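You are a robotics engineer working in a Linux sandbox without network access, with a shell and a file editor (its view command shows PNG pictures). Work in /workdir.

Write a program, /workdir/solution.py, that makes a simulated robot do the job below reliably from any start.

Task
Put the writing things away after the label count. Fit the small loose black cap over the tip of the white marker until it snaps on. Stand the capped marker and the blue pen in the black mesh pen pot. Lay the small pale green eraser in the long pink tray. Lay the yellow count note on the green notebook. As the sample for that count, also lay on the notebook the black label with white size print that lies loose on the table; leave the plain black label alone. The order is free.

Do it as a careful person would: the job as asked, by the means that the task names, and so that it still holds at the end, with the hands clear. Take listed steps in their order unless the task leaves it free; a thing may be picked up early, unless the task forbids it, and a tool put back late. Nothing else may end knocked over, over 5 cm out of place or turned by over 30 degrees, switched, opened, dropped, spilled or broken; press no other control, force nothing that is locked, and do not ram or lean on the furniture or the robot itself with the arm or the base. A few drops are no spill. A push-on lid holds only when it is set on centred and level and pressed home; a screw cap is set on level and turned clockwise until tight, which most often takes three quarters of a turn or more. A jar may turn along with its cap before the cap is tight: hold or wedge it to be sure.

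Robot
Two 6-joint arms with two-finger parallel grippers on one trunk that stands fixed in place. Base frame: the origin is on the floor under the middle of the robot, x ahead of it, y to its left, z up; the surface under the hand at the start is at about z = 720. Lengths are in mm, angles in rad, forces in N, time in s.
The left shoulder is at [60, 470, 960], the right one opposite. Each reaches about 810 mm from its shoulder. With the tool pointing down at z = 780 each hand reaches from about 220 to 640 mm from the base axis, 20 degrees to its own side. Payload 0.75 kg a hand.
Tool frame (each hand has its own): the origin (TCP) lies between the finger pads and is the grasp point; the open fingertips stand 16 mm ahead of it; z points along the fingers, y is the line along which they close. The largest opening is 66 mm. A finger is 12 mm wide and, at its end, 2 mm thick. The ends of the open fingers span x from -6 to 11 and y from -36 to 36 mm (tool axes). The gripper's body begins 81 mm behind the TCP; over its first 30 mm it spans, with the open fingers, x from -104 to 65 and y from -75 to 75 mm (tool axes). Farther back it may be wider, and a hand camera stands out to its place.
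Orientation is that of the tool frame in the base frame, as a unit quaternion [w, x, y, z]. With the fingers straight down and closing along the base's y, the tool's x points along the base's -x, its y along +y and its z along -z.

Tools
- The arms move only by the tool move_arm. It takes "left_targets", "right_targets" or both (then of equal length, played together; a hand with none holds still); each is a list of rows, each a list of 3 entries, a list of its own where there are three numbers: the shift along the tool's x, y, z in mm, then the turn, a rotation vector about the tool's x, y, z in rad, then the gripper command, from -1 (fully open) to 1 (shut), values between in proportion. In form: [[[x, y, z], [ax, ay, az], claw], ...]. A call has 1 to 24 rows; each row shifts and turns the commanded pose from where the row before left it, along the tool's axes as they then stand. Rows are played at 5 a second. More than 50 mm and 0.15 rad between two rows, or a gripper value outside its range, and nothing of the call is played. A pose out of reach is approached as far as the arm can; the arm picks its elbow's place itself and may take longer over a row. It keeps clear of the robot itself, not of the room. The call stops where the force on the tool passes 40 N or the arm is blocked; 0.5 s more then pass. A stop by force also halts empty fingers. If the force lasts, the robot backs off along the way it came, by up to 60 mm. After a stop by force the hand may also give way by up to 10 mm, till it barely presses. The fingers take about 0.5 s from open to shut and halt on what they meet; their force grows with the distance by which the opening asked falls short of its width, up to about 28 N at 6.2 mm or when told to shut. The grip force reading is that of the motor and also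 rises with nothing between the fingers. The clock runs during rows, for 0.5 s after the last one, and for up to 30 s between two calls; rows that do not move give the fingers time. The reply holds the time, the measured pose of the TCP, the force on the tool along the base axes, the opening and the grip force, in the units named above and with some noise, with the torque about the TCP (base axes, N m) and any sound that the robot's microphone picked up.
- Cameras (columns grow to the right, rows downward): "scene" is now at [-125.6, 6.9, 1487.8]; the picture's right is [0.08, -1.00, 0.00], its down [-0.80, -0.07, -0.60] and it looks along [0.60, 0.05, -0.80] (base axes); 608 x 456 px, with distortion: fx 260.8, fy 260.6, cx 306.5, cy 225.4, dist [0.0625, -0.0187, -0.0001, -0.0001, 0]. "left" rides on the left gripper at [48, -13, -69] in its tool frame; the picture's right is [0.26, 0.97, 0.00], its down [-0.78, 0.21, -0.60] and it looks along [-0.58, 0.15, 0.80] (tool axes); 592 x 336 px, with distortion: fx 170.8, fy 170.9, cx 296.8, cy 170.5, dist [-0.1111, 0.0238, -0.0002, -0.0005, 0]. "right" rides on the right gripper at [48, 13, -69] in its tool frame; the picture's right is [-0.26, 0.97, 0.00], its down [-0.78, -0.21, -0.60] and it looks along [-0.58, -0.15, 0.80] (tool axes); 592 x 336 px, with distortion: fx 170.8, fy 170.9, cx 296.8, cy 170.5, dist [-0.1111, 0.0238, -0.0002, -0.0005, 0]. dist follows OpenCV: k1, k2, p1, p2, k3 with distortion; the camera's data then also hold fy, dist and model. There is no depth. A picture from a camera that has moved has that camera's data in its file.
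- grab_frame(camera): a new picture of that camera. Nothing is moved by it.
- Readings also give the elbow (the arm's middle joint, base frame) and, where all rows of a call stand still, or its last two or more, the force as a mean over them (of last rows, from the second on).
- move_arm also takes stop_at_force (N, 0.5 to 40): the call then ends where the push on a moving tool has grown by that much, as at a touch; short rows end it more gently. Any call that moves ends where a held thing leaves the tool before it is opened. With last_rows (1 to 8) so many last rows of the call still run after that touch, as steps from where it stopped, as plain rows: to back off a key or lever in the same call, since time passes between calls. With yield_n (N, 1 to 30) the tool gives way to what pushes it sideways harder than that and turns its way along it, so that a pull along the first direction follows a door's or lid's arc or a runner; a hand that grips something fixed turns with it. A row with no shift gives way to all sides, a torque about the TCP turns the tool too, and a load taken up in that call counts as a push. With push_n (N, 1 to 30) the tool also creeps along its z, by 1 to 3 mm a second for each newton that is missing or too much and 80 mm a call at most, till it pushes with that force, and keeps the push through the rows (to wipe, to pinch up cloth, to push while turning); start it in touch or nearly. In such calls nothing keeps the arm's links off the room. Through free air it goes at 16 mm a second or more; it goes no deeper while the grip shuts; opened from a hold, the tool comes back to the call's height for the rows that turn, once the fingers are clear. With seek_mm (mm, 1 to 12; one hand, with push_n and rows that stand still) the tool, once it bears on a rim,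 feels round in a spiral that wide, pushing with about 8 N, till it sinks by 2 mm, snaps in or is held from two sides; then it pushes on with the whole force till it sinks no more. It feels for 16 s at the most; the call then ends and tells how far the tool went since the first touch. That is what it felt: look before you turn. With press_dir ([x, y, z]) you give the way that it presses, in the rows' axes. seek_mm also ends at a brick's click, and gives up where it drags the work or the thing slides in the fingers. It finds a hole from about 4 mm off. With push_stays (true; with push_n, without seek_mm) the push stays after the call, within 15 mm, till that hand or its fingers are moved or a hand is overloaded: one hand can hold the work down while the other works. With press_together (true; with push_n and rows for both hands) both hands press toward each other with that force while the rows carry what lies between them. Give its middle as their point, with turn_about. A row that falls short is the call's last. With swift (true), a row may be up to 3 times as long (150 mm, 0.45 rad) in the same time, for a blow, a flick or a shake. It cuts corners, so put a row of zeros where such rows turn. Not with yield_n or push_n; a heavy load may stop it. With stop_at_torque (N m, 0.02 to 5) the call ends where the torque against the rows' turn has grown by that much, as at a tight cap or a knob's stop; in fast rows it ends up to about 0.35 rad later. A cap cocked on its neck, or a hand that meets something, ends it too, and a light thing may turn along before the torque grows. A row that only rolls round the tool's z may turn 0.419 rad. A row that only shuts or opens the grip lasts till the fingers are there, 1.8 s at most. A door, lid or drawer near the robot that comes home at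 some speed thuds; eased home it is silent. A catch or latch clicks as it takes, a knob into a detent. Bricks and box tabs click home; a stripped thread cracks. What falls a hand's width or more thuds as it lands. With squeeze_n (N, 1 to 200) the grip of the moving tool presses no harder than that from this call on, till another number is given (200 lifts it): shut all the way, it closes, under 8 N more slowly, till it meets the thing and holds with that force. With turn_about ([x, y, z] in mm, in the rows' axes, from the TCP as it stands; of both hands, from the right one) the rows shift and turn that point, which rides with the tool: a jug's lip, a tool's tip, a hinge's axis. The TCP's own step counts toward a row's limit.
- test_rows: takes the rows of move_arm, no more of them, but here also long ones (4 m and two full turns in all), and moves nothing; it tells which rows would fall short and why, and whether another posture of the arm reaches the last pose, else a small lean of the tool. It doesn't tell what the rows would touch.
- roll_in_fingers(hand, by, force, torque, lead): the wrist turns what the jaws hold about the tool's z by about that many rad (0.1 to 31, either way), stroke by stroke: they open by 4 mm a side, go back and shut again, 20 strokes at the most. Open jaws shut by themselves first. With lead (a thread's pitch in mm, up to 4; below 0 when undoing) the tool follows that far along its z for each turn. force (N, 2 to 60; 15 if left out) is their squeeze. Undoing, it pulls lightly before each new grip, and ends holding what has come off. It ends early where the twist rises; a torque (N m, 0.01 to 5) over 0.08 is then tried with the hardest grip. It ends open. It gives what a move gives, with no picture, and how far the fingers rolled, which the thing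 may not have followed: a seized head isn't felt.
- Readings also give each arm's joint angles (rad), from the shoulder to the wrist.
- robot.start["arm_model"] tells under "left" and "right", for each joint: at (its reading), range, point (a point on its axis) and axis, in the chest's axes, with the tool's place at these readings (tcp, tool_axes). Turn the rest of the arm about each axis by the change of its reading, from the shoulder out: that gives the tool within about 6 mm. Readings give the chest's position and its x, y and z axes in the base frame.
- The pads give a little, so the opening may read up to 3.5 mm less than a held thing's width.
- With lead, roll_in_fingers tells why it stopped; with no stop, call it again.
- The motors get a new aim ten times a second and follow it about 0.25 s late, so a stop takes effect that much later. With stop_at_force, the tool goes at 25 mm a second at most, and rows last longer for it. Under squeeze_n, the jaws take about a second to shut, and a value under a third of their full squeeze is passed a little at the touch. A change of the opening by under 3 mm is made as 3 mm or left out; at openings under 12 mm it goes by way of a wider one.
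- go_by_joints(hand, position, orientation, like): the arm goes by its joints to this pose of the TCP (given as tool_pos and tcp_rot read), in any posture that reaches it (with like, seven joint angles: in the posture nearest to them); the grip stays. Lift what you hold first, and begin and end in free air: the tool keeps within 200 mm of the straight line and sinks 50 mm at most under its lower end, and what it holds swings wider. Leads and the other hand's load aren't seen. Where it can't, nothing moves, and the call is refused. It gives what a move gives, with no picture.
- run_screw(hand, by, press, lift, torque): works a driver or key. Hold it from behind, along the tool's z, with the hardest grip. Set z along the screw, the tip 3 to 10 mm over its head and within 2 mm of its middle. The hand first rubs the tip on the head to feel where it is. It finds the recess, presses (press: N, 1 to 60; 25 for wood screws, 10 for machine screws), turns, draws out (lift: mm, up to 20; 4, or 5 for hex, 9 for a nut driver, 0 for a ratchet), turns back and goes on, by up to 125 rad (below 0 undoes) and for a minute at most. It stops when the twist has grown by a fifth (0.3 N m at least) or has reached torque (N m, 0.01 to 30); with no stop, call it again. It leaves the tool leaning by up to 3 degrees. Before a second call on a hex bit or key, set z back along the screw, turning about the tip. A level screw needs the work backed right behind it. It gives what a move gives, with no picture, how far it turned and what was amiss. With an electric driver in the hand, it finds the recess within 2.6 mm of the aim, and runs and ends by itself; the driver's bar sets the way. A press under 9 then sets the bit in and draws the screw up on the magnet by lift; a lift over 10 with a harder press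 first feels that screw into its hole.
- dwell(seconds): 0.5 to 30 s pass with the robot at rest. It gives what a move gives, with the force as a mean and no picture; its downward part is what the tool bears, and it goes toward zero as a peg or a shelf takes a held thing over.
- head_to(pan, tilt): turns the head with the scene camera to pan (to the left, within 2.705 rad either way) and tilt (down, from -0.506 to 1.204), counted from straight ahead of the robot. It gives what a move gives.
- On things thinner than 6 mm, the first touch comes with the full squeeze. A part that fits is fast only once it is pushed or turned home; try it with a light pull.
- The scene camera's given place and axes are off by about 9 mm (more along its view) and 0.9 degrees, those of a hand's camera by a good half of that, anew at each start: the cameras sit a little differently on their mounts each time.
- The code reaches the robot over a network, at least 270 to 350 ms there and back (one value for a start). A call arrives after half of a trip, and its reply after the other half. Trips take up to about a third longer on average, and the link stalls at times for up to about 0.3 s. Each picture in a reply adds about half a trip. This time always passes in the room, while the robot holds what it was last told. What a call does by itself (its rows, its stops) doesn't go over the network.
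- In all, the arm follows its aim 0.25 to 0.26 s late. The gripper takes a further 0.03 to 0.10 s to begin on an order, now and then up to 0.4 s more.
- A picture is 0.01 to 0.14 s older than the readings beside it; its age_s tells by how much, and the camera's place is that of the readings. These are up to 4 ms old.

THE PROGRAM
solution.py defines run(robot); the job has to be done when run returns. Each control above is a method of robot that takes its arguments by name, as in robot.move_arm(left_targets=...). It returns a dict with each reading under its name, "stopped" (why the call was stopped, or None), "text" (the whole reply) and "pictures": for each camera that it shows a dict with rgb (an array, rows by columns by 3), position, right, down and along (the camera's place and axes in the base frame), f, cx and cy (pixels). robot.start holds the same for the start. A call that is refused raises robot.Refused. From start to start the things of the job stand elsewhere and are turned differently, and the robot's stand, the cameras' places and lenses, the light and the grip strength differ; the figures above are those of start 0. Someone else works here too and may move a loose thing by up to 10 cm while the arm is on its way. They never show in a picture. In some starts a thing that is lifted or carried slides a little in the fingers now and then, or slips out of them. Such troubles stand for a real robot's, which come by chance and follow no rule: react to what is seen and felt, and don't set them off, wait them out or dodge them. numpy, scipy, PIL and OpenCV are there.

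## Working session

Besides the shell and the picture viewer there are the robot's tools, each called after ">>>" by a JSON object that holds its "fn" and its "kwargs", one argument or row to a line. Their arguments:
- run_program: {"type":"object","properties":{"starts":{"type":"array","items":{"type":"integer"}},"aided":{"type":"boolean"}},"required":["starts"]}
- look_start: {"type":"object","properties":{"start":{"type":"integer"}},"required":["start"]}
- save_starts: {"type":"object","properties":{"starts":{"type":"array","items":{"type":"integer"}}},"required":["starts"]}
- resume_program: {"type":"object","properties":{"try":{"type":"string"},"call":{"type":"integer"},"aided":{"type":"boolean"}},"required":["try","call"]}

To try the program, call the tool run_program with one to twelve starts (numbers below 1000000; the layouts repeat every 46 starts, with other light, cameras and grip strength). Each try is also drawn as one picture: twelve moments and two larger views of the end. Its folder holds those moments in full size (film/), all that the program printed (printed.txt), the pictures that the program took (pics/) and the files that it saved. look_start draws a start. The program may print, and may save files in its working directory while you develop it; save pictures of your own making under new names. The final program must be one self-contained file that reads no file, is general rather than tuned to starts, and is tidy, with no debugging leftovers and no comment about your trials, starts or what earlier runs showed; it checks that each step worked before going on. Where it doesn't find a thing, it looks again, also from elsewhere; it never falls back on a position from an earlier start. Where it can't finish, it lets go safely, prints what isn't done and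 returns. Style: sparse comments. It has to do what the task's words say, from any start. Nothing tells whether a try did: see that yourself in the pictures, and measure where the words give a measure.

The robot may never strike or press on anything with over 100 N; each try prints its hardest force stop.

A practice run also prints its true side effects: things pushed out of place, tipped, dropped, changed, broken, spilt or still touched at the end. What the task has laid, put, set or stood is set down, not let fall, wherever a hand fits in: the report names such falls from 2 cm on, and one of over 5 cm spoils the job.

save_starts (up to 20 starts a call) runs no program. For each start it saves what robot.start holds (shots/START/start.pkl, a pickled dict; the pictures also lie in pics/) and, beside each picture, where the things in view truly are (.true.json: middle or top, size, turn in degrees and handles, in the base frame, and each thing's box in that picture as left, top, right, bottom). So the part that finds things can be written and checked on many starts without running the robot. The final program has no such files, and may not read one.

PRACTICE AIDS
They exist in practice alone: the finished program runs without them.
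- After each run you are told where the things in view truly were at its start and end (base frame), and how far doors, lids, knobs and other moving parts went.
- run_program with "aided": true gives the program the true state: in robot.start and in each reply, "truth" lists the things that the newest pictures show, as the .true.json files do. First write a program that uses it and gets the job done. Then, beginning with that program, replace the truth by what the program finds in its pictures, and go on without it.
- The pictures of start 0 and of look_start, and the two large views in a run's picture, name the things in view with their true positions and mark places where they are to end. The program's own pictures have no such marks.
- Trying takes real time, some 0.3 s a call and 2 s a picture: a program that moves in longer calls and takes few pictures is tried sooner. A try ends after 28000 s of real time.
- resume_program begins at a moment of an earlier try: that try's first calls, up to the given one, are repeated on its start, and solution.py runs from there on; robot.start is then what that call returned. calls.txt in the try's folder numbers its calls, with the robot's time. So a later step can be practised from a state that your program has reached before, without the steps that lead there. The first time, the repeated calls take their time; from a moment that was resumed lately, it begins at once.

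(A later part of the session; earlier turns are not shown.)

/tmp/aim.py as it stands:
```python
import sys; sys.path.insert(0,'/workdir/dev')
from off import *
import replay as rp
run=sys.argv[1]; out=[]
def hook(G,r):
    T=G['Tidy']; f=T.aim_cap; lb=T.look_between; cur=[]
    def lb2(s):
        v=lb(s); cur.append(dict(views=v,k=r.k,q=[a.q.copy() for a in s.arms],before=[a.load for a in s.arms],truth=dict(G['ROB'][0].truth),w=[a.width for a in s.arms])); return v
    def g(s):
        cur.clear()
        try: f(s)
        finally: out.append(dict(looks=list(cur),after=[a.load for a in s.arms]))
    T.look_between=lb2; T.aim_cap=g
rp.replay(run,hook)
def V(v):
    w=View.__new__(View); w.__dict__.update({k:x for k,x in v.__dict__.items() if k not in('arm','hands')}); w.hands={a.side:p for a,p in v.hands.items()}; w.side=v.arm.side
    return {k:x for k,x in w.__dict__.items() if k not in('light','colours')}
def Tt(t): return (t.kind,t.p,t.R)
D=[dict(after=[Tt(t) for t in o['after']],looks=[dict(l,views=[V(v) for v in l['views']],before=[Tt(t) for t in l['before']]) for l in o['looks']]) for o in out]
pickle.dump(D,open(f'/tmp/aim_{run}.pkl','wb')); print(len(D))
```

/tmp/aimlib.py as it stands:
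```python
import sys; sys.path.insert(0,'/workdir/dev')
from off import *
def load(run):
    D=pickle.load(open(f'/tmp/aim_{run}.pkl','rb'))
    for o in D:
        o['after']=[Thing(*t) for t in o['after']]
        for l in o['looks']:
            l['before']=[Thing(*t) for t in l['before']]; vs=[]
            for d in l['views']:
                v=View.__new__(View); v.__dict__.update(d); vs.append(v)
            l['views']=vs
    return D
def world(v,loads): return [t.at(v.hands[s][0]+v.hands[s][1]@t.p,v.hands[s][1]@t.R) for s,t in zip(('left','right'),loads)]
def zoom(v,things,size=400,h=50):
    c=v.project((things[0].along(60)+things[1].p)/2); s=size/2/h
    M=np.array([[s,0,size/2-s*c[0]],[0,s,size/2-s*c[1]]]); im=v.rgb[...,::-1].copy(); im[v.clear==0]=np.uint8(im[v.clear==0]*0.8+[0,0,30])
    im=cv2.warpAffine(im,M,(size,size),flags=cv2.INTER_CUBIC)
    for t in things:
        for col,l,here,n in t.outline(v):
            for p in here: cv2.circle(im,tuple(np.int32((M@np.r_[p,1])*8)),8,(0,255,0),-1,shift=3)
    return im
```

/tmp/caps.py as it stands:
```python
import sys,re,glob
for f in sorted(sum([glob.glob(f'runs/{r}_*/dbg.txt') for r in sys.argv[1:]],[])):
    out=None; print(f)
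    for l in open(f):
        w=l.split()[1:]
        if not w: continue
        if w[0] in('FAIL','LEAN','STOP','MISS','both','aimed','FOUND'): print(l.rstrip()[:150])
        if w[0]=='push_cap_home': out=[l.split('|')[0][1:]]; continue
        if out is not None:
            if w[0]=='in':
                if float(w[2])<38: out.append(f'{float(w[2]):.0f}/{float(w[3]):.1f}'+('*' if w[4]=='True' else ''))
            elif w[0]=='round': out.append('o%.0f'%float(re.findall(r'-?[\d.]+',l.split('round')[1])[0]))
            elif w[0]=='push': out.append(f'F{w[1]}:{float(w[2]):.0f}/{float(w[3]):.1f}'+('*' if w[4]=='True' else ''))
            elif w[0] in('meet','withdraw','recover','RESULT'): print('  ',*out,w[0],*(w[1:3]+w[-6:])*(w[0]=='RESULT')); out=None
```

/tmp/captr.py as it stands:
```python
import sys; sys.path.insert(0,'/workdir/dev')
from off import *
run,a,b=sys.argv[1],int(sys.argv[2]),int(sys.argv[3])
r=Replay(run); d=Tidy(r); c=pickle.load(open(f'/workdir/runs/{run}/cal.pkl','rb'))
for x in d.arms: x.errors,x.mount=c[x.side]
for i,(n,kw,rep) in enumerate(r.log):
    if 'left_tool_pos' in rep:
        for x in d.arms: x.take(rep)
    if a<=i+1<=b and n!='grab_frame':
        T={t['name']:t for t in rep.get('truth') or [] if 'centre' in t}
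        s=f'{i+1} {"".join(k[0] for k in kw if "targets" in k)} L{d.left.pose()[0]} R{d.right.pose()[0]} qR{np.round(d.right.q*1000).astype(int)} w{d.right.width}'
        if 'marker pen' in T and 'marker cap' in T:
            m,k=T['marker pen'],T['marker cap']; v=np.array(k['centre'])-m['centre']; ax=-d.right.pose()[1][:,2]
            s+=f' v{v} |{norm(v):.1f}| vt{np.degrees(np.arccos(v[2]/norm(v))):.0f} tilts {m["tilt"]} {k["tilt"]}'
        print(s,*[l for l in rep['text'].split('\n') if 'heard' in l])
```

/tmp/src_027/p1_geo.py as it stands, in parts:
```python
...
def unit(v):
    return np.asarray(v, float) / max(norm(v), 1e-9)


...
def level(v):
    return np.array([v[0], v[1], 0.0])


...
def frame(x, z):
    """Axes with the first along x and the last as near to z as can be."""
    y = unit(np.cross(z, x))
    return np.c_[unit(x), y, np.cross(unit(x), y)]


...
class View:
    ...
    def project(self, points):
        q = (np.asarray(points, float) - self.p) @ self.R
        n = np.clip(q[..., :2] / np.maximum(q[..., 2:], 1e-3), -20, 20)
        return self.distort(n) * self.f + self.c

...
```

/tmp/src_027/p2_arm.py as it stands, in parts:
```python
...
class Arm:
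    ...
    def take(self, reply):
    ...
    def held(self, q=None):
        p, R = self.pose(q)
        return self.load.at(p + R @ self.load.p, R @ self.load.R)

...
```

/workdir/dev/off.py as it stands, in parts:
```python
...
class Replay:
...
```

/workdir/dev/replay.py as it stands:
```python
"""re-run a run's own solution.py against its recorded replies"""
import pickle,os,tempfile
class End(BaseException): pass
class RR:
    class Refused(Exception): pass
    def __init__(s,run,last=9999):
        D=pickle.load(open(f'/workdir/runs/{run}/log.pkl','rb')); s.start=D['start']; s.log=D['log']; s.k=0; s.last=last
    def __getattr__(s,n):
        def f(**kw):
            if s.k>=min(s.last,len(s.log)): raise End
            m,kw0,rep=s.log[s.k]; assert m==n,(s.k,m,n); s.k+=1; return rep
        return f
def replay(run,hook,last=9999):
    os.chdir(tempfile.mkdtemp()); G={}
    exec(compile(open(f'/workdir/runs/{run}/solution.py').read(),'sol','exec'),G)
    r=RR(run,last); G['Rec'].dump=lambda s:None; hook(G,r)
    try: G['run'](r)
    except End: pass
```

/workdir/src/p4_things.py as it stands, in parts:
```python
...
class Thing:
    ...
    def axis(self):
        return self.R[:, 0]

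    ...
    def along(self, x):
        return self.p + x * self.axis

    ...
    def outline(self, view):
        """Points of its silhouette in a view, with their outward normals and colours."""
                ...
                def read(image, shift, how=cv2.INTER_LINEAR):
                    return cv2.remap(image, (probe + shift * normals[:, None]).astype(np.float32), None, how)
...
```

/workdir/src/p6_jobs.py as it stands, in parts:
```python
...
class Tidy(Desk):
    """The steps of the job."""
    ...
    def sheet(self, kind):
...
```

```bash
cd /workdir; python3 /tmp/caps.py 028
```

```text
runs/028_start0/dbg.txt
[60|139] LEAN [ 0.3 -0.  -1. ]
[70|0] both 0.85 [-0.3 -4.8 -0.1]
[70|0] aimed [-12.    1.5   3.8] [ 96.7  -2.9 -25.4] [ 0.1 -0.8 -0.9] [ 37.6   7.5 -92.3]
[72|0] MISS [ 2.3 -0.2 -1. ]
   72 37/0.1 34/0.4 31/0.1 27/0.4 25/0.5 25/0.3 25/0.8 o25 o25 o25 o25 o22 22/0.0 19/0.9 17/1.4 14/1.6 11/1.6 8/1.7 8/1.7 9/1.9 RESULT plain False |114.8| vt 48 tilts 54 47
[109|0] both 0.73 [ 0.3  6.1 -5.2]
[109|0] aimed [-24.9   0.6  -1.5] [99.7 -2.1 -7.4] [-2.4 -0.5  7.6] [ 31.4   4.4 -94.8]
[111|0] MISS [-2.8  0.8  2.3]
   111 35/0.9 35/0.8 32/1.0 31/0.9 31/1.1 30/1.1 31/1.7 31/1.3 30/0.4 27/1.3 24/1.4 20/1.4 18/1.5 15/1.6 13/1.8 10/2.0 8/2.4 8/2.5 F4:8/2.4 F7:8/2.5 F10:8/2.4 F13:7/3.0 F16:6/4.8 F19:3/6.2 F22:1/6.5 RESULT inject False |116.6| vt 57 tilts 64 57
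[145|280] FAIL no room or reach for the right hand
runs/028_start1/dbg.txt
[37|94] LEAN [ 0.3  0.  -1. ]
[49|0] both 0.79 [ 1.2 -1.5 -3.4]
[49|0] aimed [-21.7  -1.   -1.3] [97.8 -0.9 20.8] [-3.9  0.2  0. ] [ 28.9   1.2 -95.7]
[51|0] MISS [ 1.9  2.8 -0.9]
   51 34/0.5 32/1.6 31/2.5 32/1.9 32/1.4 32/1.6 32/0.4 30/1.1 30/1.6 27/0.9 24/0.6 20/0.9 17/0.1 14/0.7 12/0.5 8/0.8 5/0.8 3/1.1 F4:2/1.3 F7:1/1.7* RESULT plain True |57.0| vt 38 tilts 39 38
[95|0] both 0.75 [ 1.1 -0.2 -2.9]
[95|0] aimed [-21.3  -0.4  -6.8] [93.9 -1.9 34.3] [-4.7  0.5  1.4] [ 29.7   1.  -95.5]
[97|0] MISS [0.2 3.6 1.3]
   97 36/0.6 34/0.8 31/0.8 27/0.5 26/0.3 26/0.3 o26 o26 o26 o26 o26 o26 o26 o26 o26 o26 o26 o26 RESULT inject False |113.8| vt 50 tilts 58 53
[133|0] FOUND cap [326.8 -13.1 727. ] yaw 103 up 0 m 0.56 true [321.0, -9.0, 728.0]
[143|280] LEAN [-1.  0. -0.]
[159|0] both 0.68 [-0.8  3.8  0.3]
[159|0] both 0.65 [-0.1  4.  -0.9]
[159|0] aimed [-15.1   2.7  -8. ] [89.8 -1.4 44. ] [-4.3  0.6 -1.3] [-100.     2.7    0.7]
[161|0] MISS [-1.9  1.7  3.2]
   161 37/2.0 33/1.1 33/1.1 32/1.1 33/0.7 31/0.6 29/0.2 28/0.3 28/0.2 o28 o28 o28 o28 o28 o28 o28 o28 o28 o28 o28 o28 RESULT cross False |113.8| vt 79 tilts 81 99
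[207|0] both 0.61 [-1.2 -2.8 -2.9]
[207|0] both 0.6 [-1.3 -2.6 -1. ]
[207|0] aimed [-22.5  -0.4  -0.5] [97.  -0.6 24.2] [-4.8  0.9 -0.8] [99.2 -9.1 -8.8]
[209|0] MISS [ 6.5 -7.6 -3.1]
   209 38/1.5 36/0.7 33/0.9 33/0.7 29/0.5 27/0.5 24/0.6 21/1.5 17/0.5 14/1.0 12/0.7 8/1.1 5/1.2 2/1.5 F4:-4/2.5 F7:-5/2.9 F10:-5/3.4 F13:-5/3.8 F16:-5/4.0 F19:-7/4.0 F22:-8/4.2 RESULT cross False |124.1| vt 79 tilts 84 86
[256|0] both 0.73 [-0.5 -4.  -3.5]
[256|0] aimed [-20.6  -0.1  -4.1] [93.7 -1.8 34.8] [-3.7 -0.  -2.1] [-97.8   5.9 -20.3]
[258|0] MISS [ 0.  -4.7  1.7]
[287|567] FAIL the right hand can't reach
runs/028_start11/dbg.txt
[55|131] LEAN [ 0.  0. -1.]
[66|0] both 0.84 [ 1.3 -0.  -2.3]
[66|0] aimed [-19.5  -1.2  -1.5] [100.   -0.5  -2.8] [-0.6  0.1  2.3] [   0.8    0.9 -100. ]
[68|0] MISS [-0.4  3.6  0. ]
   68 38/0.4 35/0.4 31/0.2 28/0.3 24/1.0 22/0.5 20/0.3 17/1.0 14/0.5 11/0.9 8/1.0 5/1.4 3/1.4 3/1.4 F4:2/1.6* RESULT plain True |57.3| vt 44 tilts 44 43
[106|0] both 0.85 [ 1.3 -1.  -2.6]
[106|0] aimed [-18.8  -1.4  -1.7] [100.   -1.3   0.8] [0.2 0.4 0.6] [   2.1   -0.1 -100. ]
[108|0] MISS [-0.3  3.7 -0.1]
   108 35/1.1 34/1.6 33/1.8 32/0.5 31/0.1 27/0.4 24/0.3 23/1.3 19/0.1 17/0.1 14/0.6 10/0.6 8/0.9 4/1.5 2/1.5 F4:2/1.2 F7:1/1.7* RESULT inject True |56.2| vt 38 tilts 38 38
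[151|0] FOUND cap [372.7 -30.6 727. ] yaw 96 up 0 m 0.68 true [376.0, -26.0, 726.0]
[160|327] LEAN [-1.  0.  0.]
[174|0] both 0.69 [-0.7  0.2  0.8]
[174|0] both 0.7 [-1.  -0.6  0.5]
[174|0] aimed [-18.8   2.4  -4.8] [99.6  0.3  9.1] [ 0.9 -0.3 -1.6] [-100.    -0.2   -0.2]
[176|0] MISS [-1.2 -1.1  1.8]
[207|401] FAIL the right hand can't reach
runs/028_start16/dbg.txt
[39|94] LEAN [ 0.3 -0.  -1. ]
[51|0] both 0.72 [ 0.  -2.6  0.4]
[51|0] both 0.8 [-0.8 -1.2 -0.5]
[51|0] aimed [-19.    1.2  -5.2] [95.3 -0.8 30.4] [-1.8  0.4  0.7] [ 28.1  -2.2 -95.9]
[53|0] MISS [ 1.9 -0.4 -1.3]
   53 35/0.4 32/1.8 31/0.2 29/0.6 26/0.3 24/1.1 21/0.8 17/0.9 14/0.7 11/0.5 9/0.2 7/0.4 3/0.4 1/0.9 F4:1/1.3 F7:-0/1.5* RESULT plain True |57.3| vt 44 tilts 45 42
[92|0] both 0.76 [0.  2.6 0.9]
[92|0] aimed [-19.9   0.7  -4.2] [90.9 -0.3 41.7] [-1.6  0.8  1.1] [ 36.2  -4.6 -93.1]
[94|0] MISS [ 0.5  0.1 -5.4]
   94 36/1.3 35/1.0 35/0.2 32/0.5 28/0.2 25/0.6 25/0.4 25/1.0 o25 o25 o25 o25 o25 o25 o25 o25 o25 o25 o24 o24 RESULT inject False |115.2| vt 54 tilts 66 46
[124|232] FAIL no room or reach for the right hand
runs/028_start4/dbg.txt
[37|92] LEAN [ 0.1 -0.  -1. ]
[48|0] both 0.83 [ 1.  -1.  -1.6]
[48|0] aimed [-20.3  -1.   -3.6] [98.7 -0.1 16.2] [-0.3  0.6  0.2] [ 17.9  -2.1 -98.4]
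[50|0] MISS [ 1.3  1.3 -2.3]
   50 36/0.4 33/0.8 30/0.8 27/0.7 25/0.7 22/0.6 19/0.7 16/0.4 13/0.9 10/1.4 7/1.3 5/1.5 1/1.9 F4:1/2.2 F7:0/2.6* RESULT plain True |56.6| vt 44 tilts 46 43
[88|0] both 0.71 [ 1.6 -3.2 -0.3]
[88|0] both 0.72 [ 2.2 -2.1  1.9]
[88|0] aimed [-15.6  -1.4  -5.6] [94.   0.4 34.2] [ 0.1  1.2 -4.4] [  9.9  -2.7 -99.5]
[90|0] MISS [0.4 0.4 1.8]
   90 37/2.3 33/0.7 30/0.3 27/0.8 26/0.9 25/0.6 o25 o25 o25 o25 o25 o25 o25 o25 o25 o25 o25 o25 RESULT inject False |116.3| vt 47 tilts 48 50
[118|225] FAIL no room or reach for the right hand
runs/028_start9/dbg.txt
[36|88] LEAN [-0.4 -0.  -0.9]
[48|0] both 0.87 [ 1.5  0.2 -2.7]
[48|0] aimed [-20.9  -1.5  -1.7] [100.    0.2  -0.9] [-1.  -0.3  5.2] [-37.9   1.7 -92.5]
[50|0] MISS [ 1.1  0.7 -1.5]
   50 37/1.3 38/2.0 33/1.6 35/1.2 34/1.0 34/1.2 34/1.3 34/1.2 33/0.3 30/3.0 26/1.0 23/0.7 21/1.9 18/0.7 14/0.6 12/0.9 9/0.5 6/0.5 3/0.1 2/0.2 F4:2/0.8 F7:1/0.7* RESULT plain True |56.6| vt 45 tilts 44 44
[95|0] both 0.81 [ 1.7  1.8 -1.5]
[95|0] aimed [-20.9  -1.2  -3.8] [99.9 -0.1  3.6] [-1.1 -0.2  5.1] [-39.2   0.8 -92. ]
[97|0] MISS [ 1.   1.1 -0.3]
   97 36/3.0 35/1.2 35/2.4 35/0.5 32/1.2 31/2.2 31/2.6 31/0.5 28/1.6 25/2.8 22/1.1 20/1.3 16/1.2 13/1.1 10/1.7 7/1.5 2/1.8 F4:2/1.9 F7:1/2.5* RESULT inject True |55.6| vt 38 tilts 37 39
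[127|230] FAIL no room or reach for the right hand
```

```bash
cd /workdir; for s in 0 1 4 9 11 16; do python3 /tmp/aim.py 028_start$s; cp dev/005_start$s.cal runs/028_start$s/cal.pkl; done; cat > /tmp/a1.py <<'E'
exec(open('/tmp/aimlib.py').read())
ims=[]
for s,k in ((0,0),(1,0),(11,0),(4,0)):
    D=load(f'028_start{s}')
    for l in D[k]['looks']:
        for v in l['views']: ims.append(zoom(v,world(v,D[k]['after']),380))
sheet(ims,4)
E
python3 /tmp/a1.py; python3 /tmp/captr.py 028_start0 64 99 | cut -c1-200
```

```text
2
5
2
2
3
2
64 r L[373.1  49.6 819.5] R[374.8 -27.1 912.8] qR[ 641  516 1588 1138 1001  686] w12.5 v[  2. -88. 104.] |136.2| vt40 tilts 45 41
65 r L[373.2  49.4 819.5] R[396.5 -16.6 866.9] qR[ 631  665 1492 1166  986  628] w12.5 v[ 24. -78.  58.] |100.1| vt55 tilts 45 41
68 r L[373.2  49.3 819.3] R[389.3  -4.4 863.7] qR[ 661  672 1492 1185  956  628] w12.5 v[ 17. -65.  55.] |86.8| vt51 tilts 45 41
71 r L[373.2  49.3 819.1] R[375.2 -20.9 900.9] qR[ 625  572 1613 1306 1022  504] w12.5 v[  3. -81.  93.] |123.4| vt41 tilts 45 48
73 lr L[373.4  49.  818.8] R[374.4 -18.7 902.3] qR[ 629  571 1612 1312 1020  501] w12.5 v[  2. -79.  94.] |122.8| vt40 tilts 45 48
74 lr L[373.4  49.  818.7] R[375.1 -14.2 905.7] qR[ 636  571 1604 1323 1012  487] w12.5 v[  3. -75.  97.] |122.6| vt38 tilts 45 49
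75 lr L[373.4  49.  818.5] R[375.7 -10.2 896.9] qR[ 646  591 1586 1304  996  487] w12.5 v[  4. -71.  88.] |113.1| vt39 tilts 45 48
76 lr L[373.3  49.  818.5] R[374.4  -7.6 887.2] qR[ 656  608 1578 1290  981  476] w12.5 v[  3. -68.  78.] |103.5| vt41 tilts 45 47
77 lr L[373.3  48.9 818.4] R[374.2  -2.8 880.3] qR[ 664  631 1560 1292  976  476] w12.5 v[  2. -64.  73.] |97.1| vt41 tilts 45 46
78 lr L[373.3  48.9 818.3] R[374.2  -0.9 878. ] qR[ 668  639 1554 1293  973  476] w12.5 v[  2. -61.  70.] |92.9| vt41 tilts 45 46
79 lr L[373.3  48.9 818.2] R[374.2   0.8 875.3] qR[ 670  647 1550 1297  969  473] w12.5 v[  2. -59.  68.] |90.0| vt41 tilts 45 46
80 lr L[373.3  48.9 818.4] R[374.    3.2 873.5] qR[ 675  654 1544 1300  966  471] w12.5 v[  2. -56.  66.] |86.6| vt40 tilts 45 46
81 lr L[373.3  48.9 818.4] R[374.2   4.9 870.8] qR[ 677  663 1538 1304  963  469] w12.5 v[  2. -54.  63.] |83.0| vt41 tilts 45 46
82 lr L[373.2  48.9 818.3] R[373.3   6.7 869.3] qR[ 682  666 1537 1307  958  468] w12.5 v[  1. -54.  61.] |81.5| vt42 tilts 45 46
83 lr L[374.5  50.3 817.9] R[375.    8.3 868.7] qR[ 682  673 1527 1309  958  466] w12.5 v[  2. -53.  61.] |80.8| vt41 tilts 45 46
84 lr L[375.3  51.4 817.1] R[375.9   9.5 868.1] qR[ 682  677 1523 1312  955  464] w12.5 v[  2. -53.  61.] |80.8| vt41 tilts 45 47
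85 lr L[376.3  52.7 816.8] R[377.8  10.6 868. ] qR[ 684  677 1524 1319  944  459] w12.5 v[  3. -53.  61.] |80.9| vt41 tilts 45 47
86 lr L[376.2  52.8 816.4] R[378.1  10.8 867.6] qR[ 684  678 1523 1319  942  459] w12.5 v[  3. -53.  62.] |81.6| vt41 tilts 45 47
87 lr L[376.6  53.2 816.1] R[379.2  11.7 867.6] qR[ 685  679 1522 1323  935  459] w12.5 v[  3. -53.  62.] |81.6| vt41 tilts 45 47
88 lr L[376.5  53.4 815.8] R[379.8  12.3 867.7] qR[ 685  681 1522 1332  935  459] w12.5 v[  5. -52.  62.] |81.1| vt40 tilts 45 47
89 lr L[373.6  50.7 816.2] R[376.4  13.9 867.4] qR[ 689  684 1522 1339  944  457] w12.5 v[  5. -47.  62.] |78.0| vt37 tilts 45 47
90 lr L[373.1  50.1 816.3] R[375.7  14.4 865. ] qR[ 690  690 1521 1342  943  456] w12.5 v[  4. -47.  59.] |75.5| vt39 tilts 45 47
91 lr L[372.7  50.  816.3] R[373.9  16.8 863.6] qR[ 695  696 1517 1346  944  454] w12.5 v[  2. -45.  58.] |73.4| vt38 tilts 45 47
92 lr L[372.7  49.9 816.3] R[373.8  18.9 861.7] qR[ 698  703 1509 1347  942  454] w12.5 v[  2. -42.  56.] |70.0| vt37 tilts 45 47
93 lr L[372.7  49.8 816.3] R[373.8  20.9 859.6] qR[ 701  712 1502 1349  940  454] w12.5 v[  2. -40.  54.] |67.2| vt37 tilts 45 47
94 lr L[372.9  50.  816.2] R[374.2  22.8 858. ] qR[ 703  719 1495 1353  938  452] w12.5 v[  2. -39.  52.] |65.0| vt37 tilts 45 47
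95 lr L[373.9  51.  815.6] R[375.4  24.1 857.5] qR[ 704  724 1490 1358  936  449] w12.5 v[  2. -39.  52.] |65.0| vt37 tilts 45 48
96 lr L[375.   52.4 815. ] R[376.6  25.4 857.1] qR[ 705  728 1484 1360  934  449] w12.5 v[  3. -38.  52.] |64.5| vt36 tilts 45 48
97 r L[369.1  47.7 815.4] R[370.9  14.3 856.3] qR[ 684  728 1499 1349  995  452] w12.5 v[  3. -45.  50.] |67.3| vt42 tilts 52 48
98 r L[371.1  48.6 815.4] R[374.  -23.3 883.2] qR[ 623  606 1608 1295 1026  466] w12.5 v[  4. -85.  77.] |114.8| vt48 tilts 54 47
99 r L[371.6  48.7 815.6] R[ 240.  -471.4  966.6] qR[  -1 -592 2357    8 1359  -12] w12.5 v[-132. -536.  158.] |574.2| vt74 tilts 54 18
```

View /workdir/dev/v/a.png

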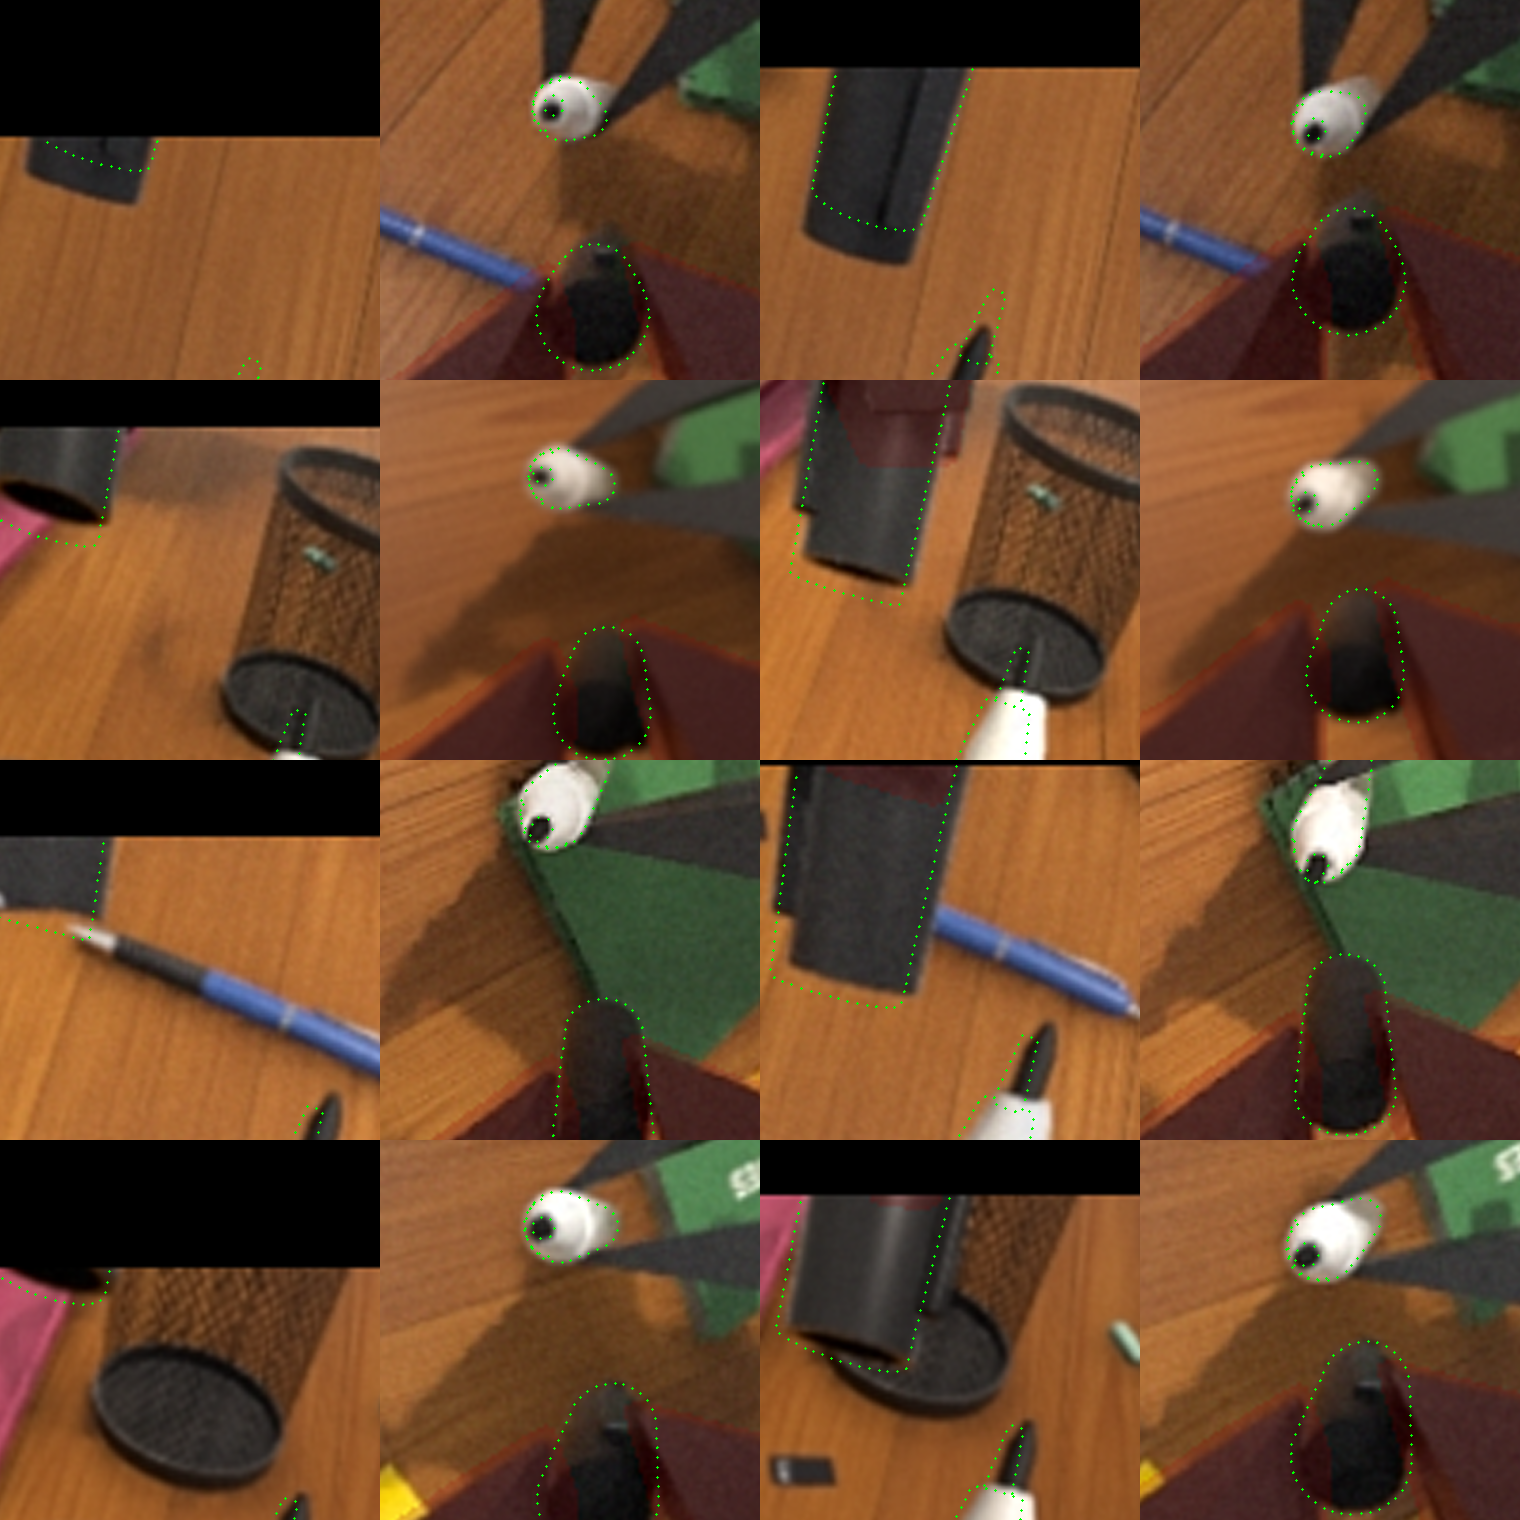

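```bash
cd /workdir; cat > /tmp/cmp.py <<'E'
exec(open('/tmp/aimlib.py').read())
def cmp(run,k,n=16):
    D=load(run); r=Replay(run); d=Tidy(r); c=pickle.load(open(f'/workdir/runs/{run}/cal.pkl','rb'))
    for x,l in zip(d.arms,D[k]['after']): x.errors,x.mount=c[x.side]; x.load=l
    k0=D[k]['looks'][0]['k']
    for i,(nm,kw,rep) in enumerate(r.log):
        if 'left_tool_pos' in rep:
            for x in d.arms: x.take(rep)
        if k0-3<=i<k0+n and nm!='grab_frame':
            T={t['name']:t for t in rep.get('truth') or [] if 'centre' in t}
            if 'marker pen' not in T or 'marker cap' not in T: continue
            m,cp=d.left.held(),d.right.held(); tm,tc=T['marker pen'],T['marker cap']
            def ax(t,tilt): a=np.radians(tilt); return unit(level(t.axis))*np.sin(a)+Z*np.cos(a)
            F=frame(m.axis,Z)
            est=(cp.along(-16.5)-m.along(64.5))@F; tru=(np.array(tc['centre'])-16.5*ax(cp,tc['tilt'])-tm['centre']-64.5*ax(m,tm['tilt']))@F
            print(i+1,'est',est,'true-est',tru-est,'tilt est %.1f %.1f true %d %d'%(*np.degrees(np.arccos([m.axis[2],cp.axis[2]])),tm['tilt'],tc['tilt']),'cm',tm['centre']-m.p,'cc',tc['centre']-cp.p,(d.right.q*1000).astype(int))
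if __name__=='__main__': cmp(sys.argv[1],int(sys.argv[2]))
E
python3 /tmp/cmp.py 028_start0 0; python3 /tmp/cmp.py 028_start11 0; python3 /tmp/cmp.py 028_start1 0
```

```text
65 est [ 12.   21.6 -22.4] true-est [ 2.4 -0.5  5.2] tilt est 40.2 33.8 true 45 41 cm [-1.7  8.  -0.4] cc [-2.1  4.7 -0.2] [ 631  664 1492 1165  986  628]
68 est [  1.7  15.  -14.7] true-est [ 1.9 -0.3  5.7] tilt est 40.2 34.0 true 45 41 cm [-1.7  8.1 -0.2] cc [-1.9  5.6  0. ] [ 660  672 1491 1185  955  628]
71 est [40.3 -0.1 -1. ] true-est [ 2.5 -0.2  6.7] tilt est 40.2 40.3 true 45 48 cm [-1.7  8.1 -0. ] cc [-1.8  6.   1. ] [ 625  571 1612 1306 1022  504]
73 est [40.  -1.   2.1] true-est [ 2.2 -0.2  5.8] tilt est 40.2 40.6 true 45 48 cm [-1.9  8.4  0.3] cc [-2.   5.9  0.5] [ 629  571 1611 1312 1020  501]
74 est [39.8  0.   8. ] true-est [2.2 0.1 5.2] tilt est 40.2 41.3 true 45 49 cm [-1.9  8.4  0.4] cc [-1.7  5.3  0.2] [ 636  570 1603 1322 1011  487]
75 est [30.6  1.   5.2] true-est [1.9 0.5 5. ] tilt est 40.2 40.3 true 45 48 cm [-1.9  8.4  0.5] cc [-1.3  5.4 -0. ] [ 646  591 1585 1304  995  487]
76 est [21.5 -0.   0.6] true-est [1.4 0.8 5.1] tilt est 40.2 39.4 true 45 47 cm [-1.8  8.4  0.5] cc [-1.   5.8 -0.3] [ 656  608 1577 1290  981  476]
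77 est [13.1 -0.1 -0. ] true-est [ 3.3 -0.1  5.3] tilt est 40.2 39.2 true 45 46 cm [-1.8  8.5 -0.4] cc [-1.8  4.9  0.6] [ 664  631 1560 1291  976  476]
78 est [10.2  0.   0. ] true-est [ 2.  -0.1  5.6] tilt est 40.2 39.1 true 45 46 cm [-1.8  8.5 -0.3] cc [-1.9  6.  -0.1] [ 667  639 1553 1293  973  476]
79 est [ 7.2  0.1 -0.4] true-est [ 2.2 -0.1  6.3] tilt est 40.2 39.1 true 45 46 cm [-1.8  8.5 -0.2] cc [-1.9  6.4  0.5] [ 670  646 1549 1296  969  473]
80 est [4.1 0.  0.1] true-est [1.8 0.2 6.7] tilt est 40.2 39.1 true 45 46 cm [-1.8  7.5 -0.4] cc [-1.6  6.   0.3] [ 674  653 1543 1299  965  471]
81 est [ 0.9  0.2 -0.4] true-est [1.5 0.  6.8] tilt est 40.2 39.2 true 45 46 cm [-1.8  7.5 -0.4] cc [-1.8  6.3  0.1] [ 677  662 1538 1303  963  469]
82 est [-1.4 -0.5  0.2] true-est [ 2.1 -0.3  5. ] tilt est 40.2 39.1 true 45 46 cm [-1.7  8.5 -0.3] cc [-1.9  5.5 -0.4] [ 681  666 1537 1307  957  468]
83 est [-1.6 -0.   0.3] true-est [1.7 0.4 5.6] tilt est 40.3 39.3 true 45 46 cm [-2.   8.   0.1] cc [-1.6  5.9  0.2] [ 681  673 1527 1308  957  466]
61 est [ 8.7 31.8  1.4] true-est [-0.4  3.8  0.3] tilt est 43.9 41.2 true 44 41 cm [-0.8  2.8  2.6] cc [3.  3.2 2.4] [ 765  584 1474  829  710  162]
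64 est [-0.8 19.6 -1.3] true-est [-0.2  2.8 -0.4] tilt est 43.8 40.9 true 44 41 cm [-1.   3.   2.6] cc [1.8 2.7 2. ] [ 790  583 1505  843  676  155]
67 est [43.1 -0.2  1.2] true-est [-0.3  3.6 -0. ] tilt est 43.8 44.1 true 44 44 cm [-1.1  3.   2.9] cc [2.6 3.1 2.6] [ 765  419 1699  958  650   35]
69 est [42.5  0.2  3.1] true-est [1.1 3.5 0.3] tilt est 43.8 44.3 true 44 44 cm [-1.1  3.   1.9] cc [2.4 2.4 2.8] [ 770  417 1700  962  638   33]
70 est [41.1  0.   7.3] true-est [ 0.4  3.7 -0.4] tilt est 43.8 44.3 true 44 44 cm [-1.1  3.1  2. ] cc [2.7 2.5 2. ] [ 779  419 1692  953  629   31]
71 est [32.8 -0.2  2.7] true-est [ 0.2  4.  -0.2] tilt est 43.8 43.4 true 44 43 cm [-1.1  3.1  2.1] cc [2.9 2.9 2. ] [ 788  440 1680  935  621   26]
72 est [24.7 -1.   0.4] true-est [0.4 3.8 0.3] tilt est 43.8 42.9 true 44 43 cm [-1.1  3.1  2.1] cc [2.7 2.9 2.4] [ 796  461 1669  932  613   23]
73 est [16.5 -0.2 -0.4] true-est [0.8 4.1 0.4] tilt est 43.9 42.8 true 44 43 cm [-1.1  3.1  2.2] cc [3.1 2.7 2.9] [ 808  480 1660  934  590   16]
74 est [14.3  0.6  1.3] true-est [0.2 3.4 0.2] tilt est 43.9 42.9 true 44 43 cm [-1.1  3.1  2.3] cc [2.3 3.  2.5] [ 810  487 1650  934  589   16]
75 est [11.1  0.4 -0. ] true-est [0.6 3.6 0.2] tilt est 43.9 42.8 true 44 43 cm [-1.1  3.2  2.3] cc [2.5 2.8 2.7] [ 813  495 1648  937  584   14]
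76 est [ 8.1 -0.4 -0.1] true-est [ 0.   3.4 -0.4] tilt est 43.9 42.8 true 44 43 cm [-1.1  3.2  2.4] cc [2.3 2.8 2. ] [ 817  502 1646  941  578   14]
77 est [ 4.5 -0.   0.2] true-est [ 0.8  4.  -0.6] tilt est 43.9 42.8 true 44 43 cm [-1.2  3.3  2.3] cc [2.9 2.2 2.3] [ 821  512 1636  941  575   14]
78 est [ 1.5  0.3 -0.1] true-est [ 0.2  3.8 -1. ] tilt est 43.9 42.7 true 44 43 cm [-1.2  3.3  2.4] cc [2.6 2.3 1.7] [ 824  520 1631  942  571   14]
79 est [-2.1 -0.1  1. ] true-est [0.4 4.2 0.2] tilt est 43.9 42.7 true 44 43 cm [-1.2  3.3  2.4] cc [3.  3.  2.6] [ 829  530 1621  942  568   14]
44 est [10.8 35.8  5.3] true-est [1.7 3.1 0.7] tilt est 37.6 34.6 true 39 36 cm [-7.5  5.9  2. ] cc [-4.3  3.9  2.6] [ 793  683 1256  704 1120  375]
47 est [-0.3 23.2  4.8] true-est [1.4 2.6 0.9] tilt est 37.6 34.4 true 39 35 cm [-7.3  6.   2.3] cc [-4.7  4.5  2.9] [ 820  682 1290  713 1080  374]
50 est [42.  -0.3  1.2] true-est [1.9 2.8 1. ] tilt est 37.6 37.5 true 39 39 cm [-7.1  5.9  1.7] cc [-4.3  4.   2.5] [ 798  510 1511  791 1045  269]
52 est [41.9  0.5  3.9] true-est [1.5 3.2 0.5] tilt est 37.7 37.9 true 39 39 cm [-7.1  5.9  1.9] cc [-3.9  4.   2.3] [ 800  510 1509  795 1037  265]
53 est [40.5  1.3  7.6] true-est [1.2 2.5 0.6] tilt est 37.7 38.2 true 39 39 cm [-7.   5.9  2. ] cc [-4.5  4.3  2.2] [ 806  515 1497  793 1035  262]
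54 est [33.8  1.4  2.6] true-est [1.7 2.3 0.4] tilt est 37.7 37.5 true 39 38 cm [-7.   5.9  2.1] cc [-4.7  4.   2.7] [ 811  531 1490  775 1029  250]
55 est [25.3 -0.1 -0.1] true-est [1.4 2.8 1.3] tilt est 37.7 36.9 true 39 38 cm [-7.   6.   2.2] cc [-4.2  4.9  3. ] [ 819  554 1477  770 1028  248]
56 est [17.4 -1.6 -0.5] true-est [1.3 3.2 0.7] tilt est 37.7 36.8 true 39 38 cm [-7.1  6.1  2.1] cc [-3.9  4.4  2.4] [ 828  571 1468  770 1018  248]
57 est [14.3 -0.3 -0.4] true-est [1.6 3.1 1. ] tilt est 37.7 36.8 true 39 38 cm [-7.1  6.1  2.2] cc [-4.   4.5  2.9] [ 830  581 1460  770 1014  248]
58 est [11.7  0.2 -0.2] true-est [2.2 2.6 1.7] tilt est 37.7 36.8 true 39 38 cm [-7.1  6.1  1.3] cc [-4.5  4.7  2.9] [ 832  588 1453  770 1011  248]
59 est [ 7.8  0.5 -0.1] true-est [2.4 3.2 1.4] tilt est 37.7 36.7 true 39 38 cm [-7.   6.1  1.4] cc [-3.8  4.3  3. ] [ 835  599 1444  770 1008  248]
60 est [5.  0.7 1.5] true-est [1.8 2.2 0.9] tilt est 37.7 36.9 true 39 38 cm [-7.   6.1  1.5] cc [-4.8  4.3  2.4] [ 839  605 1440  774 1000  250]
61 est [4.8 1.  2.3] true-est [1.4 2.9 0.9] tilt est 37.7 37.0 true 39 38 cm [-7.   6.1  1.6] cc [-4.1  4.6  2.2] [ 840  606 1439  776  997  250]
62 est [5.  0.4 1.8] true-est [1.8 2.4 0.6] tilt est 37.7 36.9 true 39 38 cm [-6.8  6.2  1.9] cc [-4.4  4.2  2.6] [ 840  606 1439  774 1001  248]
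```

```bash
cd /workdir; cat > /tmp/a1.py <<'E'
exec(open('/tmp/aimlib.py').read())
D=load('028_start0'); l=D[0]['looks'][1]; v=l['views'][1]; ims=[]
print(l['before'][1].p,l['before'][1].axis*100,l['before'][0].p,l['before'][0].axis*100)
def z(v,things):
    c=v.clear; v.clear=np.ones_like(c); ctr=world(v,D[0]['after'])
    p=v.project((ctr[0].along(60)+ctr[1].p)/2); s=8; M=np.array([[s,0,350-s*p[0]],[0,s,380-s*p[1]]])
    im=cv2.warpAffine(np.uint8(255*(v.rgb[...,::-1]/255.)**0.55),M,(700,760),flags=cv2.INTER_CUBIC)
    for t,col in things:
        for _,l,here,n in t.outline(v):
            for p in here: cv2.circle(im,tuple(np.int32((M@np.r_[p,1])*8)),12,col,-1,shift=3)
    return im
ims=[z(v,[]),z(v,[(t,(0,255,0)) for t in world(v,D[0]['after'])]+[(t,(255,255,0)) for t in world(v,l['before'])])]
sheet(ims,2)
E
python3 /tmp/a1.py
```

```text
[-1.1 -0.   2. ] [ 28.2  -0.  -95.9] [-16.1   0.3  -0.9] [ 97.1  -2.2 -23.9]
```

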